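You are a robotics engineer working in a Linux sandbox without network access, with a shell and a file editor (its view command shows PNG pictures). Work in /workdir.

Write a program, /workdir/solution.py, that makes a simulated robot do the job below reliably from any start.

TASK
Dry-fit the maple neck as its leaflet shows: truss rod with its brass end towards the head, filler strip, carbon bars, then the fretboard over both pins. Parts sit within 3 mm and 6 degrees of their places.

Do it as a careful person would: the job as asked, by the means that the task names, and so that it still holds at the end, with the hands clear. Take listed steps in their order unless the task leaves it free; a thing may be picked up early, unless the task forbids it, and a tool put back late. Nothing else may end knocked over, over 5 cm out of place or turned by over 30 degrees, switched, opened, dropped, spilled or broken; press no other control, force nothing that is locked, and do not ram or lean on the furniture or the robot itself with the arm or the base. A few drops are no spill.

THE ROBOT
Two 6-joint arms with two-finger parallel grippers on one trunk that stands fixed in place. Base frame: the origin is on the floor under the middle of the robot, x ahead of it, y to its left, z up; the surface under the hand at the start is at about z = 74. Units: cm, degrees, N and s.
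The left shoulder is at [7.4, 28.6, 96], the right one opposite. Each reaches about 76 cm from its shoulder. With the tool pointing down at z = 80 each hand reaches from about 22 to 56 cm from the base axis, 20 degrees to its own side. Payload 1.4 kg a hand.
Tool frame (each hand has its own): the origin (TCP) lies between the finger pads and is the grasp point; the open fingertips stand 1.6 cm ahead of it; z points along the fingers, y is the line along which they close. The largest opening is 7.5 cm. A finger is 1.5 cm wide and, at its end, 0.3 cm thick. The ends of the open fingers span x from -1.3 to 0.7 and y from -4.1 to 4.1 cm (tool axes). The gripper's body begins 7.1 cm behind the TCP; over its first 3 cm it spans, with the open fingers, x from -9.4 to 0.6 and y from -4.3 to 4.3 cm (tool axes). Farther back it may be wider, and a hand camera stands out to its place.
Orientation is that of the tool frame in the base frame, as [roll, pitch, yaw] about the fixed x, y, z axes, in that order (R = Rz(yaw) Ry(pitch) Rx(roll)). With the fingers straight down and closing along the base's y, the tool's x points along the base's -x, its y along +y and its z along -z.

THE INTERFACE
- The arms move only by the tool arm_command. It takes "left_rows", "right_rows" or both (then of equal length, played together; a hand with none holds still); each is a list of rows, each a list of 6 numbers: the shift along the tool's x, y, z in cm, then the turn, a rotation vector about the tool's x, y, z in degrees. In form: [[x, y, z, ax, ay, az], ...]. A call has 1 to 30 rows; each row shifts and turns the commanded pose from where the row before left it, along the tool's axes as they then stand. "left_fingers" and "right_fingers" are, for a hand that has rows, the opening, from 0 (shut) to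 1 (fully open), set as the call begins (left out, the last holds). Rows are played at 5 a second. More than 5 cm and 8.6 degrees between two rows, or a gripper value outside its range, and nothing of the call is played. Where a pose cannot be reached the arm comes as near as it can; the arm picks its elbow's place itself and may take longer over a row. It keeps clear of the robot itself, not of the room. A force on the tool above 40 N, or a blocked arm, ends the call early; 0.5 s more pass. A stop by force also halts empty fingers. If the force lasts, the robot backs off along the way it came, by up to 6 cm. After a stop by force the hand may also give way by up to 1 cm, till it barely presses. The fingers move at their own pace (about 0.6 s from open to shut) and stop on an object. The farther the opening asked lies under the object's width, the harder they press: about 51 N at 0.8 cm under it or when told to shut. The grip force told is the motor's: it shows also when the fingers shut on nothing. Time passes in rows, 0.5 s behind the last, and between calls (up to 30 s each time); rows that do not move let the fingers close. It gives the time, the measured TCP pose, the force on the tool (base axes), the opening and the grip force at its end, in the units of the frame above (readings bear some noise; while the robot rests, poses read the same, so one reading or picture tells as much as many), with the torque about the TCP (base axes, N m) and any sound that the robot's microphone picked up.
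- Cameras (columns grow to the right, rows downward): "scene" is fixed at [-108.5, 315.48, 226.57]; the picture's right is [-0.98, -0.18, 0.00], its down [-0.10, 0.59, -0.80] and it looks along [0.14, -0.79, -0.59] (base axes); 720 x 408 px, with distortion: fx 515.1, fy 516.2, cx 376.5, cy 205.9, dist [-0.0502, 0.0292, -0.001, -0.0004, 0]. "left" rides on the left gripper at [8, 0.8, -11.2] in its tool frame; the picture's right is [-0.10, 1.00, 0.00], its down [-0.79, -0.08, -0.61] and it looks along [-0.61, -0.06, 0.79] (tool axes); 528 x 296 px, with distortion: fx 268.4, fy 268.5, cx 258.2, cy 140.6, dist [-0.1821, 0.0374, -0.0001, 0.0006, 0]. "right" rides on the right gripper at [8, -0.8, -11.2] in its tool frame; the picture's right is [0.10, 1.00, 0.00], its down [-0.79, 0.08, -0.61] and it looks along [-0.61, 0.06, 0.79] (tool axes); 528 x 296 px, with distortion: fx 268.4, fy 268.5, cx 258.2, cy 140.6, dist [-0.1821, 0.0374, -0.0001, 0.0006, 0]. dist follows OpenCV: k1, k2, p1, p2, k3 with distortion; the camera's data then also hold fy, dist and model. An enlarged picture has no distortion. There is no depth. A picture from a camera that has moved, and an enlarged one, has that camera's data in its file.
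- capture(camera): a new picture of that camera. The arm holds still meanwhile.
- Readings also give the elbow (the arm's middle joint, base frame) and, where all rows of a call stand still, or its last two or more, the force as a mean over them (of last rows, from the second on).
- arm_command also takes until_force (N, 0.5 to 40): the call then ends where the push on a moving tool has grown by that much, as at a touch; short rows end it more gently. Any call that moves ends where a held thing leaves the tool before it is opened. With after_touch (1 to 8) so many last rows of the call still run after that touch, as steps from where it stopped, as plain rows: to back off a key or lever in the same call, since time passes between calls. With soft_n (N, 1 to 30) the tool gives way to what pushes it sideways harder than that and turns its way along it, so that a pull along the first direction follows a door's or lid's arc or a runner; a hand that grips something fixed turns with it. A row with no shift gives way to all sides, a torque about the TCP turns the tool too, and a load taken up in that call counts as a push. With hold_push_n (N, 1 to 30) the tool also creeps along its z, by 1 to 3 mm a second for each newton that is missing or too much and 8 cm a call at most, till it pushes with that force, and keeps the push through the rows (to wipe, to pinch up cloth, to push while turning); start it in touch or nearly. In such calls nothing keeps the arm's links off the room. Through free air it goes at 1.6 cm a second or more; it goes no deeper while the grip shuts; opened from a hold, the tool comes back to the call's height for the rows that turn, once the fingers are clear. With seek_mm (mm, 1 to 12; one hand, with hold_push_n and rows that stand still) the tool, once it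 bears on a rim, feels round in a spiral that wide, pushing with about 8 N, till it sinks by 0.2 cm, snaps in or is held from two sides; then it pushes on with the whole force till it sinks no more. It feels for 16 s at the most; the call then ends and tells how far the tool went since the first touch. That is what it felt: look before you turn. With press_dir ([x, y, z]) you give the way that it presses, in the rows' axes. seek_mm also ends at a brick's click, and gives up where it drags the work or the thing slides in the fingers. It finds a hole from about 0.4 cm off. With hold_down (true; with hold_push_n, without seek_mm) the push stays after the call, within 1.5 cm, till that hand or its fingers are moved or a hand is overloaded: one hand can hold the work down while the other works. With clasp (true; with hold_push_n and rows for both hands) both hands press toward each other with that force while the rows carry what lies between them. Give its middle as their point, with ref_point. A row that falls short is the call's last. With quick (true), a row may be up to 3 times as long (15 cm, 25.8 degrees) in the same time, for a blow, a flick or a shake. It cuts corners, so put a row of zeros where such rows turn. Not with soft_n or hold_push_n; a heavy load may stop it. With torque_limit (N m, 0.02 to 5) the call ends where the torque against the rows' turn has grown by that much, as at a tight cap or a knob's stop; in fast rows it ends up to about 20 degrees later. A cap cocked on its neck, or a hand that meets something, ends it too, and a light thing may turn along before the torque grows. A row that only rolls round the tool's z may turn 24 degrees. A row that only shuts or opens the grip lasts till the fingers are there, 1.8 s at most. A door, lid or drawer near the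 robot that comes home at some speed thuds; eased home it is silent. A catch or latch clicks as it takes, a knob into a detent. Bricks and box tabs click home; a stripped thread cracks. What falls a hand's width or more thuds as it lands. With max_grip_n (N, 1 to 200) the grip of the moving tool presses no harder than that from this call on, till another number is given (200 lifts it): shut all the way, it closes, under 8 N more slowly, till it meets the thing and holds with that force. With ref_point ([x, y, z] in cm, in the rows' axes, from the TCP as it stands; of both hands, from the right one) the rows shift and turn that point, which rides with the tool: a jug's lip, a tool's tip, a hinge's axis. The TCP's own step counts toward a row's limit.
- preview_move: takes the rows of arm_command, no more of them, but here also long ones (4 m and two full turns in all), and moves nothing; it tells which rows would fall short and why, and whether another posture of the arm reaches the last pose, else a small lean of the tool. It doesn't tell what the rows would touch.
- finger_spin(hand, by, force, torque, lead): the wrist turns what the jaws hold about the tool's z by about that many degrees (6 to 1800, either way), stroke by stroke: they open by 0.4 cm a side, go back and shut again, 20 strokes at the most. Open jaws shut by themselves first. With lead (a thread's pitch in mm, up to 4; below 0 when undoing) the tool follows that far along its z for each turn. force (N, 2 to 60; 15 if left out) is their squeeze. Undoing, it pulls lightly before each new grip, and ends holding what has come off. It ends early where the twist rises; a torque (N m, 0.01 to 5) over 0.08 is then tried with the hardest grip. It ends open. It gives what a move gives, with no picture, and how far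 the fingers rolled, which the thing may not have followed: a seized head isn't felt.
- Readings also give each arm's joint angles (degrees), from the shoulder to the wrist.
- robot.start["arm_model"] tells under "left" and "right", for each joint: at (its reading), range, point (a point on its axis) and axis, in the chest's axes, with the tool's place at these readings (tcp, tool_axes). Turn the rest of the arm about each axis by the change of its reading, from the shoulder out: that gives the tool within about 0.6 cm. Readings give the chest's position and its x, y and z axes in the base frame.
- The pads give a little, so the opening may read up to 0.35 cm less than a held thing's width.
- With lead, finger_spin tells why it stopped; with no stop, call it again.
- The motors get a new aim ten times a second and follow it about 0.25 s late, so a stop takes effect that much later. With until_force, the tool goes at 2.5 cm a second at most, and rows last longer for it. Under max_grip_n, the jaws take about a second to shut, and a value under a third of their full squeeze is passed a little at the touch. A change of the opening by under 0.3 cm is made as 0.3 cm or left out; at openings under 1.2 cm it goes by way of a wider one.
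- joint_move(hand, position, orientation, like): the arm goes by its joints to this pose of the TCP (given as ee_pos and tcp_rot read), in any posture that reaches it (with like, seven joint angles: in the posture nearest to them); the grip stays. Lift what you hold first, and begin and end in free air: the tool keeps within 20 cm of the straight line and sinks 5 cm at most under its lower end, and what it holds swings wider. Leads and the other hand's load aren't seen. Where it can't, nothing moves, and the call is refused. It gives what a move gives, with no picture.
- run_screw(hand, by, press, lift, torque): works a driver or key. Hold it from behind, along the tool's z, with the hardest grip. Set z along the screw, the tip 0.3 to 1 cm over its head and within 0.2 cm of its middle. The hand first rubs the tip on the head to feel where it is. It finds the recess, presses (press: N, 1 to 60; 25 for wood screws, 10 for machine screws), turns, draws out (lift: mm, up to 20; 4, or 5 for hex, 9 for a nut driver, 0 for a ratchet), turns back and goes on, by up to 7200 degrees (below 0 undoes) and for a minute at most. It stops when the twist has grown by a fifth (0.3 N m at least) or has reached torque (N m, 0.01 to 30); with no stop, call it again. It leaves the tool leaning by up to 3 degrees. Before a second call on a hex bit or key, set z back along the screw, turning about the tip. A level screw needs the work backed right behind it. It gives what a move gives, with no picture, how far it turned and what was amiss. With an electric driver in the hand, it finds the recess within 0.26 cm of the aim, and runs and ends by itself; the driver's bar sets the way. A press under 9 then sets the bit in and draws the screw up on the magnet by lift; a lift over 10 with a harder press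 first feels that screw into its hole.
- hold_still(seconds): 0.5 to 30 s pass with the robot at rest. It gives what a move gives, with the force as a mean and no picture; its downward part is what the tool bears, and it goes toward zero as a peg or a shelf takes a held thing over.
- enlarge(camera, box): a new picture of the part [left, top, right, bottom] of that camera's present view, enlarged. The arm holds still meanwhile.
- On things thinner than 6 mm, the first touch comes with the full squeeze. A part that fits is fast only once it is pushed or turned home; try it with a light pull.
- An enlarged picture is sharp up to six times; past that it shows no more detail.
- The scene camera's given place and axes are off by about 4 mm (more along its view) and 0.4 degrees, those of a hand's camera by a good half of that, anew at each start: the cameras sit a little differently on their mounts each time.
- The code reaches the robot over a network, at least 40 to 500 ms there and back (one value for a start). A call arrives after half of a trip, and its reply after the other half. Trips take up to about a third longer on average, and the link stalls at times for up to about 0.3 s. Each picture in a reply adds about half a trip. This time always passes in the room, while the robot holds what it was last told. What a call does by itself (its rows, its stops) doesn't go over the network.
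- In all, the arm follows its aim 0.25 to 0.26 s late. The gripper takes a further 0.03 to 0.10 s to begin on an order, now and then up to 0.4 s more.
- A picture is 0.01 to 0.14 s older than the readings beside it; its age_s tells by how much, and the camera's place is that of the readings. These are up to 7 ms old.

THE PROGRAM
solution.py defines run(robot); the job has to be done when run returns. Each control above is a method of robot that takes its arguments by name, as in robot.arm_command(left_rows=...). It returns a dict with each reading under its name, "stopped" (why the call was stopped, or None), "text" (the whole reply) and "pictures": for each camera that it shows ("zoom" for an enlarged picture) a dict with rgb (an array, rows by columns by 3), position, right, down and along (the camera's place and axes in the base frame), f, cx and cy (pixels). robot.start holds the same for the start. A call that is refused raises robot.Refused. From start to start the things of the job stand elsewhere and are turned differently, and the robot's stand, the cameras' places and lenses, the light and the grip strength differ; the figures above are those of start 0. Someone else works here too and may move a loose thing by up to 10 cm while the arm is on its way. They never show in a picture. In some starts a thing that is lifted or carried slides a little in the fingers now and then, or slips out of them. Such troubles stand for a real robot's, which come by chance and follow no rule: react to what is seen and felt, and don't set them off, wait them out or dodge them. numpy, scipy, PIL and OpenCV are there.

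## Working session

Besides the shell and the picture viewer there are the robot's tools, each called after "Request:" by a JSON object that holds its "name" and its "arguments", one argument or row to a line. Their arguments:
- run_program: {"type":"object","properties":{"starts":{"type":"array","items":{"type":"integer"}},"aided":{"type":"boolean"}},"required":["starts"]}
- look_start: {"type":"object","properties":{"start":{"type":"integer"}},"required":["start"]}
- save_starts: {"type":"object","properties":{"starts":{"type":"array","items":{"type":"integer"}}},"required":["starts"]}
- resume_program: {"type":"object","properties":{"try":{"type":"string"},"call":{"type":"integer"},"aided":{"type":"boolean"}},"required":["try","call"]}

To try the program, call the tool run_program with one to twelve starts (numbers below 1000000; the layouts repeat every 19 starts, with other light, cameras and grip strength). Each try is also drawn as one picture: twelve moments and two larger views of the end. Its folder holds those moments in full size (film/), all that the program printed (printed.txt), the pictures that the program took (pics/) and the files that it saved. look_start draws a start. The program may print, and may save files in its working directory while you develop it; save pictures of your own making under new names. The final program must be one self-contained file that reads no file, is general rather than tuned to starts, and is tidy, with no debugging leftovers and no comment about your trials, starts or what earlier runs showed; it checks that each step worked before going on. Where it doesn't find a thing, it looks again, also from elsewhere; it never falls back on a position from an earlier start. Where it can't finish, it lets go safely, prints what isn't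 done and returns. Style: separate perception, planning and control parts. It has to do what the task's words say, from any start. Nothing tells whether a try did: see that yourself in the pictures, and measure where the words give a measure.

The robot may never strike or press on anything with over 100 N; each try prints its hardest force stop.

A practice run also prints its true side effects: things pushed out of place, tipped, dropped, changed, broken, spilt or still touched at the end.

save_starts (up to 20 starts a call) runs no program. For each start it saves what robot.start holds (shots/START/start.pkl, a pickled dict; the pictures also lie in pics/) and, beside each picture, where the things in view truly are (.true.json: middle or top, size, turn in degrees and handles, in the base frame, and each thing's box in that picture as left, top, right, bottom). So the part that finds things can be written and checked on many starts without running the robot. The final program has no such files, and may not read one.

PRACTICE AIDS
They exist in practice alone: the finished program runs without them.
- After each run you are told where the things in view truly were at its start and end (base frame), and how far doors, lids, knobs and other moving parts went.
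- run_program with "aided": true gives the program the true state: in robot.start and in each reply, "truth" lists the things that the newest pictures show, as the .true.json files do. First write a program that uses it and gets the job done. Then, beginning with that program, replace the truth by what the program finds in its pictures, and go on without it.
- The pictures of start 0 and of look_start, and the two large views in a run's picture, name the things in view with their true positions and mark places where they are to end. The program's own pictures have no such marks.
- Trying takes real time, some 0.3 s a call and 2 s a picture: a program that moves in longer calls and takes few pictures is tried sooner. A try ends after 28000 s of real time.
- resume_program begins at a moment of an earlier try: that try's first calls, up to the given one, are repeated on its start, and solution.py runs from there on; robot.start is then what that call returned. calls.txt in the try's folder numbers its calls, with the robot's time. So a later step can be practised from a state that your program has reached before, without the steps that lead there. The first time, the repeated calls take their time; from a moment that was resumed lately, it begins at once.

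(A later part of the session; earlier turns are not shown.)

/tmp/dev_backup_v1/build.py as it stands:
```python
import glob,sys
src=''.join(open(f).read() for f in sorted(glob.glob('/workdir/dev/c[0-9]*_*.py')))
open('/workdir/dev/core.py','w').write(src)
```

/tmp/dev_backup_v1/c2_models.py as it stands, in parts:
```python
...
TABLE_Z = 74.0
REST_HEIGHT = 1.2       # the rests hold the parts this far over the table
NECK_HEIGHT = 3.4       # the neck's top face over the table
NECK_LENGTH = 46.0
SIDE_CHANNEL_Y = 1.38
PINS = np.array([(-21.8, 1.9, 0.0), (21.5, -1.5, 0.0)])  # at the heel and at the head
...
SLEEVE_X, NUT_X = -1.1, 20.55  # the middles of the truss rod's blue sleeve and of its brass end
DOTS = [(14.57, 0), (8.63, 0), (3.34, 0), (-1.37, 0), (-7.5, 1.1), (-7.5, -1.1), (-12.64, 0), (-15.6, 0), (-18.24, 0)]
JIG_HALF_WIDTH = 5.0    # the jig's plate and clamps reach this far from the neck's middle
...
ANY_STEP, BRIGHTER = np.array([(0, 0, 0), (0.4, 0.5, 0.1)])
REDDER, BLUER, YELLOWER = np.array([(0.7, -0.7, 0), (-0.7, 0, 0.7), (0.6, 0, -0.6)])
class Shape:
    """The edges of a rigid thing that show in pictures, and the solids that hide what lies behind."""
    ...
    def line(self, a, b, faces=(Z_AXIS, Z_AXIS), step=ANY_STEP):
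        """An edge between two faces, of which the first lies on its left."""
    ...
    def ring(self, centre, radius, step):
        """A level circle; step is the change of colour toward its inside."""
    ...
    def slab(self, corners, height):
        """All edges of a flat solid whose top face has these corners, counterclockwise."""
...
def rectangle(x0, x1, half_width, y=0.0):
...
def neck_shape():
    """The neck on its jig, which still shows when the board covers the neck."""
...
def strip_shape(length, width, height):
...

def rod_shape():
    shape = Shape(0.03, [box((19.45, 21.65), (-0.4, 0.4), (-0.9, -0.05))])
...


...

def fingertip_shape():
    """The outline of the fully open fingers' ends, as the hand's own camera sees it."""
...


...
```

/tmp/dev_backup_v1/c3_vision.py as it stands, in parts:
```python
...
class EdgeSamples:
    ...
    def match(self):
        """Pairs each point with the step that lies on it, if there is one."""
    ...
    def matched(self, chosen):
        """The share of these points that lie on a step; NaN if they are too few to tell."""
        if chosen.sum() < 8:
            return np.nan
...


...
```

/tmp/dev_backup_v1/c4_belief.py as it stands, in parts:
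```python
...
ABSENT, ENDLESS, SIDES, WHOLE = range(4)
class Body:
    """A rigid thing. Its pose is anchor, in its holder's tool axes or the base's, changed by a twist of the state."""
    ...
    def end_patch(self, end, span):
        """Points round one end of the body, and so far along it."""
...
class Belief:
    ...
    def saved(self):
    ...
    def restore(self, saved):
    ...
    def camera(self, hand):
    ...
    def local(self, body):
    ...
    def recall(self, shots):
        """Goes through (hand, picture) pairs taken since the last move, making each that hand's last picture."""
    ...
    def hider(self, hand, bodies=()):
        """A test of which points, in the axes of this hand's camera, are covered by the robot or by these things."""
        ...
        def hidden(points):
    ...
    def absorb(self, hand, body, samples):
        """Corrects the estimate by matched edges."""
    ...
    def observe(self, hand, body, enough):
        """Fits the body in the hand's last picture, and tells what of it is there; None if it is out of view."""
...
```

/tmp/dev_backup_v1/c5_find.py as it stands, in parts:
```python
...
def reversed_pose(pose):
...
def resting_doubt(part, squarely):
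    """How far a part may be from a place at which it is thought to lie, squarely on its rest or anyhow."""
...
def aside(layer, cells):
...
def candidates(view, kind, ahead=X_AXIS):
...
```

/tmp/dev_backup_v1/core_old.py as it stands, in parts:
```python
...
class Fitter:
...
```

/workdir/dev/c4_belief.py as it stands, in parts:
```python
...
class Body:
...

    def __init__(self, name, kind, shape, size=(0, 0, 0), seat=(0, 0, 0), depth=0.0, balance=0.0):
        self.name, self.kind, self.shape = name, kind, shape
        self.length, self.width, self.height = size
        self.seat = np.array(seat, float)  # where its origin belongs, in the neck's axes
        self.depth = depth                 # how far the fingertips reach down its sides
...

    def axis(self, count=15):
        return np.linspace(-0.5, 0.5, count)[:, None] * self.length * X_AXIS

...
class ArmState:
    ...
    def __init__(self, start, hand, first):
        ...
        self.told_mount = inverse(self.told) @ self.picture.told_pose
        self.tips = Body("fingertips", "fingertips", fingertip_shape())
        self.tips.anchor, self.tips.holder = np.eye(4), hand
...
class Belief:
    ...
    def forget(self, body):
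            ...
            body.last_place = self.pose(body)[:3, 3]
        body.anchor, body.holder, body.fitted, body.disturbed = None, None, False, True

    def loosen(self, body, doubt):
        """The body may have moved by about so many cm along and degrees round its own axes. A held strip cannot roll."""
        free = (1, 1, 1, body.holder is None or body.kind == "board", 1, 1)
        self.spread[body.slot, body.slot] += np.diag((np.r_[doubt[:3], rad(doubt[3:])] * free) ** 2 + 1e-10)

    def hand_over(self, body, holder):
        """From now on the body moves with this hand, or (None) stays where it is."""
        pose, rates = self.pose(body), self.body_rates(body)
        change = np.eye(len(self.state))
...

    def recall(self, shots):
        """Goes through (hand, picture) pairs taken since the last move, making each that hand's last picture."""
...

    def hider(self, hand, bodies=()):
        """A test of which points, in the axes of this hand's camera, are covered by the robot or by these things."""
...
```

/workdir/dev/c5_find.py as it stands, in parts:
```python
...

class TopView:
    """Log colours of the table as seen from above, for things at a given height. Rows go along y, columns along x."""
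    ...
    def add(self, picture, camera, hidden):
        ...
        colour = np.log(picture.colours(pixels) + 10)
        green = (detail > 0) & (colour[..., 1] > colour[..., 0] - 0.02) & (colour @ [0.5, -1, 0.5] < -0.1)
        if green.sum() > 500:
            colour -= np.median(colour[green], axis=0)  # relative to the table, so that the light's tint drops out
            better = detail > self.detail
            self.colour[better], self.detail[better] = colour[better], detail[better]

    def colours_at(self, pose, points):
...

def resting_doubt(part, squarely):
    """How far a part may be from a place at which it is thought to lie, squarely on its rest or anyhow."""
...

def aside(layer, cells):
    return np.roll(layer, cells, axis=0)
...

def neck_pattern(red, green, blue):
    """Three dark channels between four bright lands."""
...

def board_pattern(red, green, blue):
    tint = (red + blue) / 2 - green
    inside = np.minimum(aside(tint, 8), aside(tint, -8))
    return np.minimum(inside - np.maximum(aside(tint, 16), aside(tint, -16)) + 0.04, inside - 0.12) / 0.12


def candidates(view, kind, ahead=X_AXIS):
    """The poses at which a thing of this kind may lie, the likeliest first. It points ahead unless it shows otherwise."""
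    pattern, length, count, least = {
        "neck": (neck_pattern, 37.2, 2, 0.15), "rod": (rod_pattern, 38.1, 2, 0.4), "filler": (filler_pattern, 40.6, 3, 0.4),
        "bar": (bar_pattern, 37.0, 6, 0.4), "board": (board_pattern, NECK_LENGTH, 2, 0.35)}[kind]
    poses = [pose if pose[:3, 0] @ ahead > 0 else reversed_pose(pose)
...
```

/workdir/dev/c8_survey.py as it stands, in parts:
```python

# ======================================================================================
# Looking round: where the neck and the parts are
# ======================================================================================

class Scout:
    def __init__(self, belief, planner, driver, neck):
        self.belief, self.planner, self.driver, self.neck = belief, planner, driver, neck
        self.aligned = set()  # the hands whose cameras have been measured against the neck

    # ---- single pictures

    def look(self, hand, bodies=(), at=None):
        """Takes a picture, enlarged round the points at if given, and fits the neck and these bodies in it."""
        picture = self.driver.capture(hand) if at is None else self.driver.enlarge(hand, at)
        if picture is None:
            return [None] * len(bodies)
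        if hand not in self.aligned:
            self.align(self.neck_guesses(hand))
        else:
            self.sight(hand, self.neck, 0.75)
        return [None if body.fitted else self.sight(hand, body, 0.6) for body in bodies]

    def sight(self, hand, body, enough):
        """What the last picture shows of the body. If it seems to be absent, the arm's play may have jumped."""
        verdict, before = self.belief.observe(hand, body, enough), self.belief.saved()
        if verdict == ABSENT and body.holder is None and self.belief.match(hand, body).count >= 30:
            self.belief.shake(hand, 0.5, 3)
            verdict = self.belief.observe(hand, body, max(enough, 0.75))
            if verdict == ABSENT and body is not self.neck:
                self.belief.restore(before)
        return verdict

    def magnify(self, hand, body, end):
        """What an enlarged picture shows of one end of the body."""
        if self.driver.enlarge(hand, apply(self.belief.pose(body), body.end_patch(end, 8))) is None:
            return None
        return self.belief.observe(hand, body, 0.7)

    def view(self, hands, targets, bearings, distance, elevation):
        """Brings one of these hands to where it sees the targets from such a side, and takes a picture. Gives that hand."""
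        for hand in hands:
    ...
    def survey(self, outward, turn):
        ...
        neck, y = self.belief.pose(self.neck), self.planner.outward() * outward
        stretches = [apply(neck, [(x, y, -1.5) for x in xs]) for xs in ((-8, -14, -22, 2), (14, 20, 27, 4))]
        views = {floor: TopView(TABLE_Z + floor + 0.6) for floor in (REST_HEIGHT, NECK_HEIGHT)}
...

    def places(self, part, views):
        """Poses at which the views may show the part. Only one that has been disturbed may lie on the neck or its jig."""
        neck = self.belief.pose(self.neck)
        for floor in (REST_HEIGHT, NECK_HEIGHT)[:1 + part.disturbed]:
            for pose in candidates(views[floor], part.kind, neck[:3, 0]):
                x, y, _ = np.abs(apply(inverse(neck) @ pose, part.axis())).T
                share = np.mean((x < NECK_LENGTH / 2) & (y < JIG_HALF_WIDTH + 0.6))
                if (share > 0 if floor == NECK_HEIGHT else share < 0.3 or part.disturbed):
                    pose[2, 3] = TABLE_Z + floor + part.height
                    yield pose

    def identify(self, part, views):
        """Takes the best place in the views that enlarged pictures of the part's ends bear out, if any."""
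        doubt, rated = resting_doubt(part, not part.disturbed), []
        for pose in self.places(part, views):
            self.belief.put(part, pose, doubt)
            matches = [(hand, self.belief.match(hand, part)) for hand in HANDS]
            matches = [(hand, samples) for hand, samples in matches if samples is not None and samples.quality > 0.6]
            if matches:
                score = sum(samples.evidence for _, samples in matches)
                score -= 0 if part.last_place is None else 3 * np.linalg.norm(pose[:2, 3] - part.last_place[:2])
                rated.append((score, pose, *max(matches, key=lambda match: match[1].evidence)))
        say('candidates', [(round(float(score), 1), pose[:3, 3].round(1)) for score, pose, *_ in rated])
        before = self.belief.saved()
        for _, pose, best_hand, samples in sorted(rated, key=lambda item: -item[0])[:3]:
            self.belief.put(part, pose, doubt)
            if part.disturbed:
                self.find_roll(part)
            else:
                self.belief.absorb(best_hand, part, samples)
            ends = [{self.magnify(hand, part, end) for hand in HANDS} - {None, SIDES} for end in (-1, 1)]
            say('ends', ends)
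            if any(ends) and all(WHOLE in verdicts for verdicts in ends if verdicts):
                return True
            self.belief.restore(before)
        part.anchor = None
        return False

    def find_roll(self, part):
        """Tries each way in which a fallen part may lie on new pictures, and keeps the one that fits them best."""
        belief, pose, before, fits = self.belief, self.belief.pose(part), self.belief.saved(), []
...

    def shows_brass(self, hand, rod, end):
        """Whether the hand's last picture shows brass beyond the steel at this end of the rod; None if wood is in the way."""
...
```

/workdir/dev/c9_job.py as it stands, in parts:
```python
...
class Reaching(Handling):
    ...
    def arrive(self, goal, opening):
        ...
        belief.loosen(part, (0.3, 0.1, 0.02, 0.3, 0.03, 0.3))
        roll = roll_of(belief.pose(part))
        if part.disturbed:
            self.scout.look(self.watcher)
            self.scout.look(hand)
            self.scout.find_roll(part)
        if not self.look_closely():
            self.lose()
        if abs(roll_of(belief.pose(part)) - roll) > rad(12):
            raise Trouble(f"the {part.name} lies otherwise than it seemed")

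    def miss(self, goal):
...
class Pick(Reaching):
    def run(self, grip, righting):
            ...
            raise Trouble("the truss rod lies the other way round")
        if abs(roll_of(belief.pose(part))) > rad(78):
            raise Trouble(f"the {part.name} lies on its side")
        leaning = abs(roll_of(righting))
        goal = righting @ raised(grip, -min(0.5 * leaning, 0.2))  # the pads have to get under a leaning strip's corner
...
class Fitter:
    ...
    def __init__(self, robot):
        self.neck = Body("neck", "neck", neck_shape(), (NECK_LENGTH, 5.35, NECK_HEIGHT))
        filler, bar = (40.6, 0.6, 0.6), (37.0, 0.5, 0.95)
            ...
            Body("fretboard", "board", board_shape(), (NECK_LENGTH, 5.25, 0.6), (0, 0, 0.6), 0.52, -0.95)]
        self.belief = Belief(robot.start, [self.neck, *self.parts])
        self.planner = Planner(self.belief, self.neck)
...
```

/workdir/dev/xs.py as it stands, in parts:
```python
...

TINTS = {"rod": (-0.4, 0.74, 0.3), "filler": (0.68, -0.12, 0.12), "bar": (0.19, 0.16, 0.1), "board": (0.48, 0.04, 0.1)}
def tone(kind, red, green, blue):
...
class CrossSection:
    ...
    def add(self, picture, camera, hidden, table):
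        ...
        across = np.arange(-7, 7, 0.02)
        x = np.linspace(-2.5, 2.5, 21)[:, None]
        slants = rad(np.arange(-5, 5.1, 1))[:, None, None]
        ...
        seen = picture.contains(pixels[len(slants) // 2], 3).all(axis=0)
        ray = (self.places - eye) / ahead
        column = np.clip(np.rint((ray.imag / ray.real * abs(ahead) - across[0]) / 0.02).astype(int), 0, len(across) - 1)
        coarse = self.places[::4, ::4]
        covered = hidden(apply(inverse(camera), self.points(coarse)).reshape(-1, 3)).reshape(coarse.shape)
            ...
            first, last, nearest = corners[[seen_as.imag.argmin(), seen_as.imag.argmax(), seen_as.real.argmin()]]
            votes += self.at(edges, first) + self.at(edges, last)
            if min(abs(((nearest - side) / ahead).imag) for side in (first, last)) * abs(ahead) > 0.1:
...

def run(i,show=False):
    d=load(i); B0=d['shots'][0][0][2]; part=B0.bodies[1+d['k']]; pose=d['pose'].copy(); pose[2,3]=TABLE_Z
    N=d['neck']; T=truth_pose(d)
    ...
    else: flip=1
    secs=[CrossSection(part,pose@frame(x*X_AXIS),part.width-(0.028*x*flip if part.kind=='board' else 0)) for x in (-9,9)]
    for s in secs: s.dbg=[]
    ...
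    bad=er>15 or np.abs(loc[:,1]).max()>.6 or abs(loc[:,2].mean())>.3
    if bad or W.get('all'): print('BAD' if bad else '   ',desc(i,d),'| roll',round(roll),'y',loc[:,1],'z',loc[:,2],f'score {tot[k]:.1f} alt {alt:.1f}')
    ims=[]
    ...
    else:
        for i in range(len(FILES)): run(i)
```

```bash
cd /workdir/dev; python3 - <<'E'
s=open('xs.py').read()
s=s.replace("for x in (-9,9)]","for x in (-7,7)]")
a=s.index("        x = np.linspace(-2.5, 2.5, 21)"); b=s.index("        ray = (self.places")
s=s[:a]+'''        x = np.linspace(-W.get('len',2), W.get('len',2), 15)[:, None]
        pixels = picture.project(apply(inverse(camera), self.points(2j + 1j * ahead / abs(ahead) * across, x)))
        colours = np.log(np.median(picture.colours(pixels), axis=0) + 10) - table
        seen = picture.contains(pixels, 3).all(axis=0)
        step = np.linalg.norm(np.roll(colours, 3, axis=0) - np.roll(colours, -3, axis=0), axis=1)
        peak = step >= cv2.dilate(step, np.ones((9, 1))).ravel()
        edges = np.convolve(peak * step ** 2 / (step ** 2 + W.get('st',.3) ** 2), np.exp(-0.5 * (np.arange(-12, 13) / W.get('sg',3.5)) ** 2), "same").clip(0, 1)
        tones = tone(self.kind, *colours.T)
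'''+s[b:]
s=s.replace("votes += self.at(edges, first) + self.at(edges, last)","votes += W.get('ed',1)*(self.at(edges, first) + self.at(edges, last))")
s=s.replace("if bad or W.get('all'): print","global NB; NB+=bad\n    if (bad or W.get('all')) and not W.get('q'): print").replace("def run(","NB=0\ndef run(")
s=s.replace("        for i in range(len(FILES)): run(i)","        for i in range(len(FILES)): run(i)\n        print(W,NB,len(FILES))")
open('xs.py','w').write(s)
E
python3 xs.py; for w in "'ed':.6" "'inner':0" "'out':.8" "'sq':.7"; do W="{'q':1,$w}" python3 xs.py & done; wait
```

```text
BAD 2 bar x 2 out -13.3 z 1.90 yaw 16 tilt 99 n3 | roll 10 y [-0.07 -0.23] z [-0.09  1.03] score 6.5 alt 6.1
BAD 7 bar x -2 out -0.1 z 2.30 yaw 1 tilt 0 n3 | roll -90 y [0.42 0.88] z [2.45 3.16] score 3.9 alt 3.9
BAD 10 rod x 4 out 0.2 z 3.90 yaw 3 tilt 0 n3 | roll -90 y [-0.16  0.18] z [ 0.05 -0.07] score 8.7 alt 8.6
BAD 13 bar x 5 out -5.5 z 0.50 yaw -1 tilt 180 n3 | roll -90 y [-0.68 -0.48] z [1.06 0.74] score 7.8 alt 6.9
BAD 23 bar x 2 out -4.2 z 2.60 yaw 2 tilt 0 n3 | roll 0 y [-1.91 -2.06] z [-0.99 -0.19] score 7.2 alt 6.7
BAD 25 rod x 0 out -0.4 z 3.90 yaw 1 tilt 0 n3 | roll -90 y [-0.07 -0.23] z [0.06 0.14] score 8.3 alt 8.0
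BAD 27 bar x -1 out 0.3 z 3.80 yaw 1 tilt 28 n3 | roll 85 y [-0.    0.06] z [0.25 0.61] score 5.3 alt 4.7
BAD 28 bar x -1 out -1.9 z 3.90 yaw -0 tilt 0 n3 | roll 0 y [0.1 0. ] z [0.79 0.03] score 7.0 alt 6.3
BAD 37 bar x 12 out -6.3 z 0.20 yaw -0 tilt 90 n3 | roll 60 y [ 0.05 -0.01] z [0.19 0.18] score 9.7 alt 9.6
BAD 38 bar x 11 out -7.6 z 0.80 yaw 3 tilt 5 n3 | roll 50 y [1.82 1.02] z [-0.41 -0.22] score 9.8 alt 9.7
{} 10 40
{'q': 1, 'out': 0.8} 13 40
{'q': 1, 'sq': 0.7} 15 40
{'q': 1, 'inner': 0} 17 40
{'q': 1, 'ed': 0.6} 10 40
```

```bash
cd /workdir/dev; python3 xs.py 1 10 25 37 >/dev/null; sed -i 's/(-9,9)/(-7,7)/' xd.py; cp ../v/s.png ../v/s1.png; python3 xd.py 10 25; python3 -c "
import cv2,numpy as np
a=cv2.imread('/workdir/v/s1.png');b=cv2.imread('/workdir/v/s.png'); b=cv2.resize(b,(a.shape[1],b.shape[0])); cv2.imwrite('/workdir/v/s.png',np.r_[a,b])"
```

```text
(no output)
```

View /workdir/v/s.png

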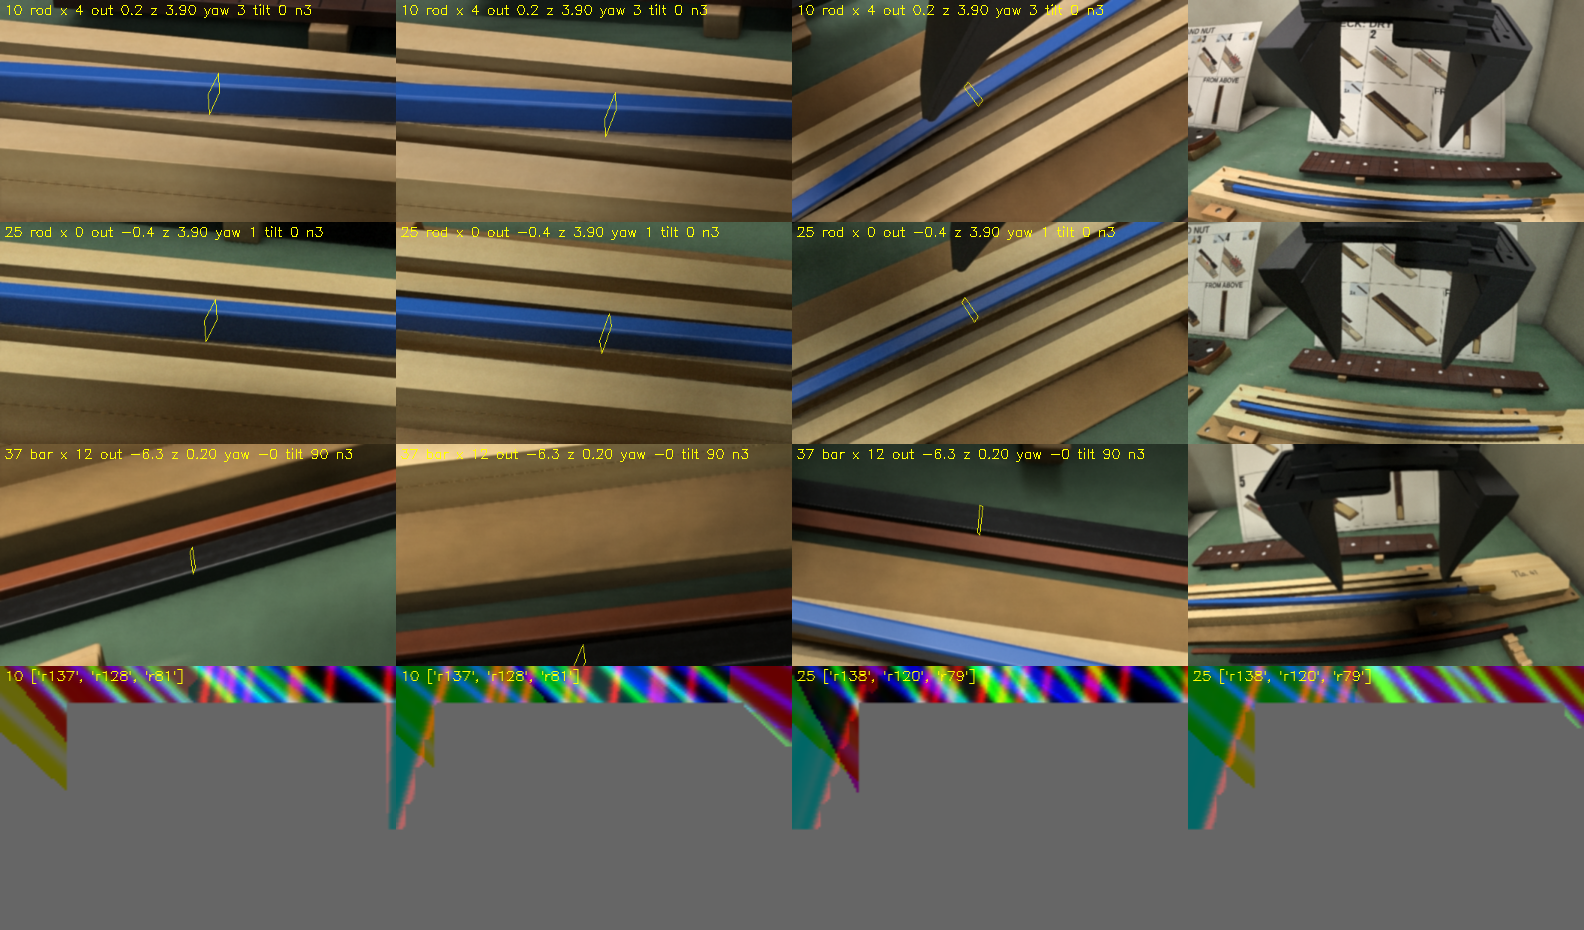

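```bash
cd /workdir/dev; python3 - <<'E'
s=open('xs.py').read()
s=s.replace("coarse = self.places[::4, ::4]","coarse = self.places[2::4, 2::4] + 0.25j")
s=s.replace('"rod": (-0.4, 0.74, 0.3)','"rod": (-0.3, 0.66, 0.42)')
s=s.replace("tone(self.kind, *colours.T)","tone(self.kind, *colours.T)*W.get('x',1)")
open('xs.py','w').write(s)
E
python3 xs.py; for w in "'ed':.7" "'inner':.8" "'out':.2" "'sq':2.2" "'sg':4.5" "'in':2.5" "'st':.2" "'cen':.25"; do W="{'q':1,$w}" python3 xs.py & done; wait
```

```text
BAD 2 bar x 2 out -13.3 z 1.90 yaw 16 tilt 99 n3 | roll 10 y [-0.07 -0.23] z [-0.09  1.03] score 6.5 alt 6.1
BAD 7 bar x -2 out -0.1 z 2.30 yaw 1 tilt 0 n3 | roll -90 y [0.42 0.68] z [2.45 1.24] score 4.2 alt 4.0
BAD 9 board x 2 out 11.6 z 1.50 yaw -1 tilt 0 n3 | roll -5 y [-0.39  0.23] z [0.67 0.22] score 9.0 alt 7.0
BAD 12 bar x 8 out -6.1 z 0.50 yaw 0 tilt 180 n3 | roll 0 y [-0.69  0.22] z [2.58 0.62] score 4.2 alt 4.1
BAD 13 bar x 5 out -5.5 z 0.50 yaw -1 tilt 180 n3 | roll -90 y [-0.68 -0.48] z [1.06 0.74] score 7.8 alt 6.8
BAD 23 bar x 2 out -4.2 z 2.60 yaw 2 tilt 0 n3 | roll 0 y [-1.91 -2.06] z [-0.99 -0.19] score 7.2 alt 5.7
BAD 27 bar x -1 out 0.3 z 3.80 yaw 1 tilt 28 n3 | roll 85 y [-0.    0.06] z [0.25 0.61] score 5.3 alt 5.0
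BAD 37 bar x 12 out -6.3 z 0.20 yaw -0 tilt 90 n3 | roll 60 y [ 0.05 -0.01] z [0.19 0.18] score 9.7 alt 9.6
BAD 38 bar x 11 out -7.6 z 0.80 yaw 3 tilt 5 n3 | roll 50 y [1.82 1.02] z [-0.41 -0.22] score 9.8 alt 9.7
{} 9 40
{'q': 1, 'in': 2.5} 12 40
{'q': 1, 'sq': 2.2} 8 40
{'q': 1, 'cen': 0.25} 9 40
{'q': 1, 'sg': 4.5} 8 40
{'q': 1, 'st': 0.2} 6 40
{'q': 1, 'ed': 0.7} 6 40
{'q': 1, 'out': 0.2} 9 40
{'q': 1, 'inner': 0.8} 5 40
```

```bash
cd /workdir/dev; for w in "'ed':.8,'inner':.8,'st':.2,'sq':2" "'ed':1,'inner':1,'st':.2,'sq':2,'sg':4" "'ed':.7,'inner':.7,'st':.2,'sq':2,'sg':4,'in':1.2,'out':.3" "'ed':1,'inner':1,'st':.15,'sq':2.5,'sg':3.5,'in':2,'out':.5"; do W="{'q':1,$w}" python3 xs.py & done; wait; W="{'ed':1,'inner':1,'st':.2,'sq':2.2,'sg':4,'all':1}" python3 xs.py | awk '{print $1=="BAD"?$0:$1" "$2" "$(NF-2)}' | paste -s -d';'
```

```text
{'q': 1, 'ed': 0.8, 'inner': 0.8, 'st': 0.2, 'sq': 2} 5 40
{'q': 1, 'ed': 0.7, 'inner': 0.7, 'st': 0.2, 'sq': 2, 'sg': 4, 'in': 1.2, 'out': 0.3} 6 40
{'q': 1, 'ed': 1, 'inner': 1, 'st': 0.2, 'sq': 2, 'sg': 4} 5 40
{'q': 1, 'ed': 1, 'inner': 1, 'st': 0.15, 'sq': 2.5, 'sg': 3.5, 'in': 2, 'out': 0.5} 6 40
0 rod 11.7;1 filler 8.9;2 bar 8.8;3 bar 8.0;4 board 6.4;5 rod 13.2;6 filler 11.4;BAD 7 bar x -2 out -0.1 z 2.30 yaw 1 tilt 0 n3 | roll -90 y [-0.74  0.32] z [1.37 2.04] score 6.5 alt 4.8;8 bar 11.3;9 board 10.6;10 rod 12.7;11 filler 10.0;12 bar 5.7;BAD 13 bar x 5 out -5.5 z 0.50 yaw -1 tilt 180 n3 | roll -90 y [-0.68 -0.48] z [1.06 0.74] score 9.4 alt 8.1;14 board 9.6;15 rod 14.1;16 filler 9.2;17 bar 9.4;18 bar 8.3;19 board 9.6;20 rod 13.5;21 filler 10.1;22 bar 6.4;BAD 23 bar x 2 out -4.2 z 2.60 yaw 2 tilt 0 n3 | roll 0 y [-1.91 -2.06] z [-0.99 -0.15] score 9.1 alt 6.8;24 board 10.2;25 rod 12.6;26 filler 10.7;BAD 27 bar x -1 out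 0.3 z 3.80 yaw 1 tilt 28 n3 | roll -90 y [0.16 0.06] z [0.73 0.65] score 7.0 alt 5.9;28 bar 9.6;29 board 10.0;30 rod 13.2;31 filler 12.2;32 bar 8.2;33 bar 9.6;34 board 8.2;35 rod 11.5;36 filler 11.7;37 bar 10.8;BAD 38 bar x 11 out -7.6 z 0.80 yaw 3 tilt 5 n3 | roll -90 y [1.78 1.1 ] z [-0.57 -0.02] score 11.9 alt 10.4;39 board 9.1;{'ed': 1, 1}
```

```bash
cd /workdir/dev; cp -r /workdir/dev /tmp/dev_backup_v2 2>/dev/null; PYTHONPATH=. python3 - <<'E'
from ed import *
# ---- models
between('c2_models.py','def rod_shape():','def fingertip_shape','''def rod_shape(length, width, height):
    shape, half = Shape(0.03, [box((19.45, length / 2), (-0.4, 0.4), (-0.42 - height / 2, 0.42 - height / 2))]), width / 2
    shape.slab(rectangle(-length / 2, 19.42, half), height)
    sleeve = np.abs(shape.points[:, 0] - SLEEVE_X) < 19.05  # its edges are rounded
    shape.points[sleeve] -= 0.03 * np.sign(shape.points[sleeve] + height / 2 * Z_AXIS) * (0, 1, 1)
    for x, step in ((-20.15, BLUER), (17.95, -BLUER), (19.47, YELLOWER)):  # steel, blue sleeve, steel, brass
        shape.line((x, half, 0), (x, -half, 0), step=step)
        shape.line((x, -half, 0), (x, -half, -height), (-Y_AXIS, -Y_AXIS), step)
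        shape.line((x, half, -height), (x, half, 0), (Y_AXIS, Y_AXIS), step)
    return shape


def board_shape(face_up):
    shape = Shape(0.015)
    shape.slab([(23, 2.3), (-23, 2.95), (-23, -2.95), (23, -2.3)], 0.6)
    if face_up:
        for dot in DOTS:
            shape.ring((*dot, 0), 0.305, BRIGHTER)
        for hole in PINS:
            shape.ring(hole, 0.38, BRIGHTER)
            shape.ring(hole, 0.205, -BRIGHTER)
    return shape


''')
sub('c3_vision.py','if chosen.sum() < 8:','if chosen.sum() < 6:')
# ---- belief
sub('c4_belief.py','''    def __init__(self, name, kind, shape, size=(0, 0, 0), seat=(0, 0, 0), depth=0.0, balance=0.0):
        self.name, self.kind, self.shape = name, kind, shape
        self.length, self.width, self.height = size
''','''    def __init__(self, name, kind, shapes, size=(0, 0, 0), seat=(0, 0, 0), depth=0.0, balance=0.0):
        self.name, self.kind, self.size = name, kind, size
        self.shapes = shapes               # upright, and overturned if that makes a difference
        self.set_overturned(False)
''','''    def axis(self, count=15):''','''    def set_overturned(self, overturned):
        """An overturned board lies face down, a strip on its side. Shape, size and frame then go by the upper face."""
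        self.overturned, self.shape = overturned, self.shapes[overturned]
        self.length, self.width, self.height = self.size
        if overturned and self.kind != "board":
            self.width, self.height = self.height, self.width

    def axis(self, count=15):''','"fingertips", fingertip_shape())','"fingertips", [fingertip_shape()])',
'''        body.anchor, body.holder, body.fitted, body.disturbed = None, None, False, True
''','''        body.anchor, body.holder, body.fitted, body.disturbed = None, None, False, True
        body.set_overturned(False)

    def reframe(self, body, change):
        """The body has not moved, but its frame has by this change."""
        rates = np.eye(len(self.state))
        rates[body.slot, body.slot] = adjoint(inverse(change))
        self.spread = rates @ self.spread @ rates.T
        body.anchor, self.state[body.slot] = self.local(body) @ change, 0
''')
# ---- finding
sub('c5_find.py','''        green = (detail > 0) & (colour[..., 1] > colour[..., 0] - 0.02) & (colour @ [0.5, -1, 0.5] < -0.1)
        if green.sum() > 500:
            colour -= np.median(colour[green], axis=0)  # relative to the table, so that the light's tint drops out
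            better = detail > self.detail
            self.colour[better], self.detail[better] = colour[better], detail[better]
''','''        table, better = table_colour(colour[detail > 0]), detail > self.detail
        if table is not None:
            self.colour[better], self.detail[better] = colour[better] - table, detail[better]
''','''class TopView:''','''def table_colour(colours):
    """The green table's among these log colours, or None. Taken relative to it, colours lose the light's tint."""
    green = (colours[..., 1] > colours[..., 0] - 0.02) & (colours @ [0.5, -1, 0.5] < -0.1)
    return np.median(colours[green], axis=0) if green.sum() > 500 else None


class TopView:''',
'''def board_pattern(red, green, blue):
    tint = (red + blue) / 2 - green
    inside = np.minimum(aside(tint, 8), aside(tint, -8))
    return np.minimum(inside - np.maximum(aside(tint, 16), aside(tint, -16)) + 0.04, inside - 0.12) / 0.12
''','''def board_pattern(red, green, blue):
    tint = (red + blue) / 2 - green
    inside = np.minimum(aside(tint, 8), aside(tint, -8))
    return np.minimum(inside - np.maximum(aside(tint, 16), aside(tint, -16)) + 0.04, inside - 0.12) / 0.12


def fallen_board_pattern(red, green, blue):
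    """It may lean, or be half hidden, and so look narrow."""
    return cv2.blur(cv2.erode(likeness("board", red, green, blue), np.ones((5, 1))), (1, 9)) / 0.6
''','''"board": (board_pattern, NECK_LENGTH, 2, 0.35)}[kind]''','''"board": (board_pattern, NECK_LENGTH, 2, 0.35),
        "fallen board": (fallen_board_pattern, NECK_LENGTH, 1, 0.35)}[kind]''',
'''def neck_pattern(''','''def likeness(kind, red, green, blue):
    """How well log colours, relative to the table's, suit this kind of part; from 0 to 1."""
    redder, bluer, scatter = {"rod": (-0.3, 0.66, 0.42), "filler": (0.68, -0.12, 0.12), "bar": (0.19, 0.16, 0.1),
                              "board": (0.48, 0.04, 0.1)}[kind]
    return np.exp(-0.5 * (np.hypot(red - green - redder, blue - green - bluer) / scatter) ** 4)


def neck_pattern(''')
between('c5_find.py','def resting_doubt(','def aside(','')
s=open('c5_find.py').read().rstrip('\n')+'''


# ======================================================================================
# Perception 4: how a fallen part lies
# ======================================================================================

class CrossSection:
    """Votes of pictures from several sides on a long part's roll, z and y at one place along it.

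    Places in the section are complex numbers, y + z j, in the axes of a level pose on the table.
    """

    CELL, ROLLS = 0.04, rad(np.arange(-90, 90, 5))

    def __init__(self, part, pose):
        self.kind, self.pose = part.kind, pose
        half = 2.2 + part.width / 2
        self.places = np.arange(-half, half, self.CELL) + 1j * np.arange(-0.5, 6, self.CELL)[:, None]
        corners = np.array([1, 1, -1, -1]) * part.width / 2 + np.array([1j, -1j, -1j, 1j]) * part.height / 2
        self.corners = np.outer(np.exp(1j * self.ROLLS), corners)
        self.votes = np.tile(np.float32(-0.1 * self.places.real ** 2), (len(self.ROLLS), 1, 1))

    def points(self, places, x=0.0):
        return apply(self.pose, np.stack(np.broadcast_arrays(x, places.real, places.imag), axis=-1))

    def at(self, layer, shift):
        """The layer's values this far from each place."""
        warp = np.c_[np.eye(2), (shift.real / self.CELL, shift.imag / self.CELL)]
        return cv2.warpAffine(np.float32(layer), warp, layer.shape[::-1], flags=cv2.INTER_LINEAR | cv2.WARP_INVERSE_MAP)

    def keep_out_of(self, solids, pose):
        """Rules out the places at which the part would reach into the table, or into these solids at this pose."""
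        points = apply(inverse(pose), self.points(self.places))
        gap = np.min([self.places.imag, *(solid.distance(points) for solid in solids)], axis=0)
        for votes, corners in zip(self.votes, self.corners):
            votes -= 10 * np.clip(-0.1 - np.min([self.at(gap, corner) for corner in corners], axis=0), 0, 1)

    def add(self, picture, camera, hidden, table):
        """A picture votes for edges at the part's corners, for its colour between them, and for other colours beyond."""
        eye = complex(*(inverse(self.pose) @ camera)[1:3, 3])
        ahead, across = 2j - eye, np.arange(-7, 7, 0.02)
        lines = self.points(2j + 1j * ahead / abs(ahead) * across, np.linspace(-2, 2, 15)[:, None])
        pixels = picture.project(apply(inverse(camera), lines))
        colours = np.log(np.median(picture.colours(pixels), axis=0) + 10) - table
        step = np.linalg.norm(np.roll(colours, 3, axis=0) - np.roll(colours, -3, axis=0), axis=1)
        peaks = (step >= cv2.dilate(step, np.ones((9, 1))).ravel()) * step ** 2 / (step ** 2 + 0.2 ** 2)
        edges = np.minimum(np.convolve(peaks, np.exp(-0.5 * (np.arange(-12, 13) / 4) ** 2), "same"), 1)

        rays = (self.places - eye) / ahead
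        lines = np.minimum(np.searchsorted(across, rays.imag / rays.real * abs(ahead)), len(across) - 1)
        coarse = apply(inverse(camera), self.points(self.places[2::4, 2::4] + 0.25j))
        covered = cv2.resize(np.float32(hidden(coarse.reshape(-1, 3)).reshape(coarse.shape[:2])), lines.shape[::-1])
        seen = picture.contains(pixels, 3).all(axis=0)[lines] & (covered < 0.5)
        edges, like = ((values[lines] - 0.4) * seen for values in (edges, likeness(self.kind, *colours.T)))
        for votes, corners in zip(self.votes, self.corners):
            sighted = corners / ahead * abs(ahead)
            first, last, nearest = sighted.imag.argmin(), sighted.imag.argmax(), sighted.real.argmin()
            beyond = 0.16 * np.exp(1j * np.angle(corners[last] - corners[first]))
            votes += self.at(edges, corners[first]) + self.at(edges, corners[last])
            votes += sum(self.at(like, place) for place in np.linspace(corners[first], corners[last], 11)[1:-1]) / 6
            votes -= 0.4 * (self.at(like, corners[first] - beyond) + self.at(like, corners[last] + beyond))
            if np.abs(sighted[[first, last]].imag - sighted[nearest].imag).min() > 0.1:
                votes += np.maximum(self.at(edges, corners[nearest]), 0)

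    def joined(self, section):
        """The pose of the part's middle that this section and a like one farther along agree on best."""
        rows, columns = round(2.2 / self.CELL), round(1 / self.CELL)  # how far apart the two places may be
        window = np.ones((2 * rows + 1, 2 * columns + 1), np.uint8)
        askew = 2 * (np.abs(self.ROLLS) > rad(50)) if self.kind == "board" else np.minimum(np.abs(np.sin(2 * self.ROLLS)), 0.5) * 4.4
        votes = self.votes + [cv2.dilate(layer, window) for layer in section.votes] - askew[:, None, None]
        roll, *cell = np.unravel_index(votes.argmax(), votes.shape)
        apart = (self.places - self.places[tuple(cell)]) / self.CELL
        partner = np.where((np.abs(apart.real) < columns + 0.5) & (np.abs(apart.imag) < rows + 0.5), section.votes[roll], -np.inf)
        near, far = self.points(self.places[tuple(cell)]), section.points(self.places.flat[partner.argmax()])
        x, y, z = unit(far - near)
        say('   section', round(np.degrees(self.ROLLS[roll])), near, far, round(float(votes.max()), 1))
        return frame((near + far) / 2, Rotation.from_euler("xyz", (self.ROLLS[roll], -np.arcsin(z), np.arctan2(y, x))).as_matrix())


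def attitudes(part, middle):
    """The ways in which the part may lie with its cross-section like this: whether overturned, and its middle's pose."""
    if part.kind == "board":
        return list(itertools.product((False, True), (middle, reversed_pose(middle))))
    roll = roll_of(middle)
    on_side = abs(roll) > rad(45 if part.kind == "filler" else 65)
    return [(on_side and part.kind != "filler", middle @ frame(turn=-on_side * np.sign(roll) * np.pi / 2 * X_AXIS))]
'''
open('c5_find.py','w').write(s.replace('-on_side * np.sign(roll)','on_side * -np.sign(roll)'))
# ---- survey
between('c8_survey.py','    def places(self','    def shows_brass','''    def places(self, part, views):
        """Poses at which the views may show the part. Only one that has been disturbed may lie on the neck or its jig."""
        neck = self.belief.pose(self.neck)
        kind = "fallen board" if part.kind == "board" and part.disturbed else part.kind
        for floor in (REST_HEIGHT, NECK_HEIGHT)[:1 + part.disturbed]:
            for pose in candidates(views[floor], kind, neck[:3, 0]):
                x, y, _ = np.abs(apply(inverse(neck) @ pose, part.axis())).T
                share = np.mean((x < NECK_LENGTH / 2) & (y < JIG_HALF_WIDTH + 0.6))
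                if (share > 0 if floor == NECK_HEIGHT else share < 0.3 or part.disturbed):
                    pose[2, 3] = TABLE_Z + floor + part.height
                    yield pose

    def identify(self, part, views):
        """Takes the best place in the views that closer pictures bear out, if any."""
        doubt = (0.6, 0.5, 0.3, 10, 0.5, 1) if part.disturbed else (0.6, 0.35, 0.03, 0.5, 0.05, 1)
        rated = []
        for pose in self.places(part, views):
            self.belief.put(part, pose, doubt)
            matches = [(hand, self.belief.match(hand, part)) for hand in HANDS]
            matches = [(hand, samples) for hand, samples in matches if samples is not None and samples.quality > 0.6]
            if matches or part.disturbed:
                score = sum(samples.evidence for _, samples in matches)
                score -= 0 if part.last_place is None else 3 * np.linalg.norm(pose[:2, 3] - part.last_place[:2])
                rated.append((score, pose, matches))
        say('candidates', [(round(float(score), 1), pose[:3, 3].round(1)) for score, pose, *_ in rated])
        for _, pose, matches in sorted(rated, key=lambda item: -item[0])[:3]:
            self.belief.put(part, pose, doubt)
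            if self.examine(part) if part.disturbed else self.confirms(part, *max(matches, key=lambda match: match[1].evidence)):
                return True
            part.set_overturned(False)
        part.anchor = None
        return False

    def confirms(self, part, hand, samples):
        """Takes in these matches if enlarged pictures of the part's ends bear them out."""
        before = self.belief.saved()
        self.belief.absorb(hand, part, samples)
        ends = [{self.magnify(hand, part, end) for hand in HANDS} - {None, SIDES} for end in (-1, 1)]
        say('ends', ends)
        if any(ends) and all(WHOLE in verdicts for verdicts in ends if verdicts):
            return True
        self.belief.restore(before)
        return False

    def nearest_hands(self, point):
        return sorted(HANDS, key=lambda hand: np.linalg.norm(self.belief.arms[hand].chain.points[0] - point))

    def section_of(self, part):
        """Looks at a fallen part from the near side, from above and from the far side. Gives its middle's pose."""
        belief, pose = self.belief, self.belief.pose(part)
        targets, far = apply(pose, np.outer((0, 7, -7, 10, -10), X_AXIS)), -np.sign(inverse(pose)[1, 3])
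        sections = [CrossSection(part, frame((*target[:2], TABLE_Z), heading(pose) * Z_AXIS)) for target in targets[[2, 1]]]
        for bearings, elevation in (([-90], 35), ([-90], 70), ([60, 120], 60)):
            hand = self.view(self.nearest_hands(targets[0]), targets, heading(pose) + far * rad(bearings), 24, elevation)
            table = table_colour(np.log(belief.arms[hand].picture.rgb[::2, ::2] + 10)) if hand else None
            for section in sections if table is not None else ():
                picture = self.driver.enlarge(hand, section.points(section.places[50::50, [0, -1]].ravel(), [[-2], [2]]).reshape(-1, 3))
                if picture is not None:
                    section.add(picture, belief.camera(hand), belief.hider(hand, [self.neck]), table)
        for section in sections:
            section.keep_out_of(self.neck.shape.solids, belief.pose(self.neck))
        return sections[0].joined(sections[1])

    def examine(self, part):
        """Finds out how a part that may have fallen lies, and tells whether its ends bear that out."""
        belief, middle, verdicts = self.belief, self.section_of(part), []
        ways = attitudes(part, middle)
        for end in (-1, 1):
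            targets = apply(middle, end * (part.length / 2 - np.array([[1], [-2], [-4], [6], [11]])) * X_AXIS)
            hand = self.view(self.nearest_hands(targets[0]), targets, heading(middle) + (end < 0) * np.pi + rad([60, -60]), 23, 55)
            if hand is None:
                continue
            shots = [belief.arms[hand].picture, self.driver.enlarge(hand, apply(middle, part.end_patch(end, 10)))]
            if not verdicts:
                self.choose_attitude(part, ways, hand, shots)
            verdicts.append([belief.observe(hand, part, 0.6) for _ in belief.recall(hand, shots)][-1])
        say('examined', verdicts, part.overturned, belief.pose(part)[:3, 3], round(np.degrees(roll_of(belief.pose(part)))))
        return WHOLE in verdicts and ABSENT not in verdicts

    def choose_attitude(self, part, ways, hand, shots):
        """Puts the part down in the one of these ways that fits the hand's pictures best."""
        belief, before, scores = self.belief, self.belief.saved(), []

        def put(overturned, middle):
            belief.restore(before)
            part.set_overturned(overturned)
            belief.put(part, middle @ frame(part.height / 2 * Z_AXIS), (1, 0.1 + 0.03 * part.width, 0.1 + 0.05 * part.width, 4, 0.8, 0.6))

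        for way in ways:
            put(*way)
            for _ in belief.recall(hand, shots):
                belief.observe(hand, part, 0.6)
            scores.append(sum(samples.evidence for samples in filter(None, [belief.match(hand, part) for _ in belief.recall(hand, shots)])))
        say('   attitudes', np.round(scores, 1))
        put(*ways[np.argmax(scores)])

''')
between('c4_belief.py','    def recall(self','    def hider','''    def recall(self, hand, pictures):
        """Goes through pictures that the hand took since the last move, making each its last picture."""
        for picture in filter(None, pictures):
            self.arms[hand].picture = picture
            yield

''')
sub('c8_survey.py','''        stretches = [apply(neck, [(x, y, -1.5) for x in xs]) for xs in ((-8, -14, -22, 2), (14, 20, 27, 4))]''',
'''        stretches = [apply(neck, [(x, y + aside, -1.5) for x, aside in zip(xs, (0, 0, 0, 0, -4, 4))])
                     for xs in ((-8, -14, -22, 2, -10, -10), (14, 20, 27, 4, 16, 16))]''')
# ---- job
sub('c9_job.py','''        roll = roll_of(belief.pose(part))
        if part.disturbed:
            self.scout.look(self.watcher)
            self.scout.look(hand)
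            self.scout.find_roll(part)
        if not self.look_closely():
            self.lose()
        if abs(roll_of(belief.pose(part)) - roll) > rad(12):
            raise Trouble(f"the {part.name} lies otherwise than it seemed")
''','''        if not self.look_closely():
            self.lose()
''','''        if abs(roll_of(belief.pose(part))) > rad(78):
            raise Trouble(f"the {part.name} lies on its side")
''','')
between('c9_job.py','        self.neck = Body("neck"','        self.belief = Belief(','''        self.neck = Body("neck", "neck", [neck_shape()], (NECK_LENGTH, 5.35, NECK_HEIGHT))
        rod, filler, bar = np.array([(43.3, 0.62, 0.95), (40.6, 0.6, 0.6), (37.0, 0.5, 0.95)])
        bar_shapes = [strip_shape(*bar), strip_shape(*bar[[0, 2, 1]])]
        self.parts = [
            Body("truss rod", "rod", [rod_shape(*rod), rod_shape(*rod[[0, 2, 1]])], rod, (1.2, 0, -0.65), 0.4),
            Body("filler strip", "filler", [strip_shape(*filler)], filler, (-0.08, 0, -0.05), 0.23),
            Body("first carbon bar", "bar", bar_shapes, bar, (0, SIDE_CHANNEL_Y, -0.05), 0.38),
            Body("second carbon bar", "bar", bar_shapes, bar, (0, -SIDE_CHANNEL_Y, -0.05), 0.38),
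            Body("fretboard", "board", [board_shape(True), board_shape(False)], (NECK_LENGTH, 5.25, 0.6), (0, 0, 0.6), 0.52, -0.95)]
''')
sub('c4_belief.py','self.shapes[overturned]','self.shapes[int(overturned)]')
E
python3 build.py; grep -n "resting_\|find_roll\|disturbed" c[0-9]*.py | cut -c1-150; cat sol_drop2.py
```

```text
c4_belief.py:23:        self.disturbed = False             # something has gone wrong with it, so it may lie anyhow
c4_belief.py:168:        body.anchor, body.holder, body.fitted, body.disturbed = None, None, False, True
c8_survey.py:153:        """Poses at which the views may show the part. Only one that has been disturbed may lie on the neck or its jig."""
c8_survey.py:155:        kind = "fallen board" if part.kind == "board" and part.disturbed else part.kind
c8_survey.py:156:        for floor in (REST_HEIGHT, NECK_HEIGHT)[:1 + part.disturbed]:
c8_survey.py:160:                if (share > 0 if floor == NECK_HEIGHT else share < 0.3 or part.disturbed):
c8_survey.py:166:        doubt = (0.6, 0.5, 0.3, 10, 0.5, 1) if part.disturbed else (0.6, 0.35, 0.03, 0.5, 0.05, 1)
c8_survey.py:172:            if matches or part.disturbed:
c8_survey.py:179:            if self.examine(part) if part.disturbed else self.confirms(part, *max(matches, key=lambda match: match[1].evidence)):
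c9_job.py:510:        part.disturbed = True
import sys; sys.path.insert(0,'/workdir/dev')
from harness import *
import json,os
names={'rod':'truss rod','filler':'mahogany filler strip','bar':'carbon bar','board':'slotted fretboard'}
CFG=json.load(open('/workdir/dev/drop.json'))
def job(robot):
    F=Fitter(robot); B=F.belief; D=F.driver; rng=np.random.default_rng(int(abs(robot.start['left_ee_pos'][0])*1000)+CFG['seed'])
    def truth(part,p):
        T=[t for h in HANDS for t in robot.r.capture(camera=h).get('truth',[]) if t['name']==names[part.kind]] if hasattr(robot,'r') else []
        if not T: return None
        N=inverse(B.pose(F.neck))
        if part.kind=='bar': T=[t for t in T if not(abs(t['centre'][2]-76.9)<.06 and t['tilt']<3)] or T
        t=min(T,key=lambda t:np.hypot(*(np.array(t['centre'][:2])-p[:2]))); c=apply(N,np.array(t['centre'],float))
        return f"x {c[0]:.1f} out {c[1]*F.planner.outward():.1f} yaw {(t['yaw']-np.degrees(heading(B.pose(F.neck)))+90)%180-90:.0f} tilt {t['tilt']} z {np.subtract(t['foot_top_z'],74).round(1)}"
    plan={}
    def drop(part,how):
        h=part.holder; P=B.pose(part)
        D.fingers(h,min(part.width+.8,7.5)); D.fingers(h,0)
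        tell('DROP',part.kind,how,'from z %.1f'%(P[2,3]-74),'->',truth(part,P[:3,3])); plan.pop(part.name); raise Trouble('dropped')
    lift,travel=D.lift_part,D.travel
    def lift_part(part,height):
        lift(part,height)
        if plan.get(part.name)=='lift': drop(part,'lift')
    def trav(hand,joints,opening=None):
        held=B.held(hand)
        if held and plan.get(held[0].name)=='carry':
            f=rng.uniform(.1,1); D.follow(hand,[B.joints(hand)+f*(joints-B.joints(hand))],14); drop(held[0],'carry %.1f'%f)
        travel(hand,joints,opening)
    D.lift_part,D.travel=lift_part,trav
    F.scout.find_neck(); F.ATTEMPTS=CFG['attempts']
    for k in CFG['parts']:
        part=F.parts[k]; plan[part.name]='lift' if rng.random()<CFG['lift'] else 'carry'
        try: F.fit(part); tell('OK',part.name)
        except Trouble as e:
            tell('FAILED',part.name,e,truth(part,part.last_place if part.last_place is not None else np.zeros(3))); B.forget(part); F.stand_back()
            if CFG['stop']: break
def run(robot): main(robot,job)
```

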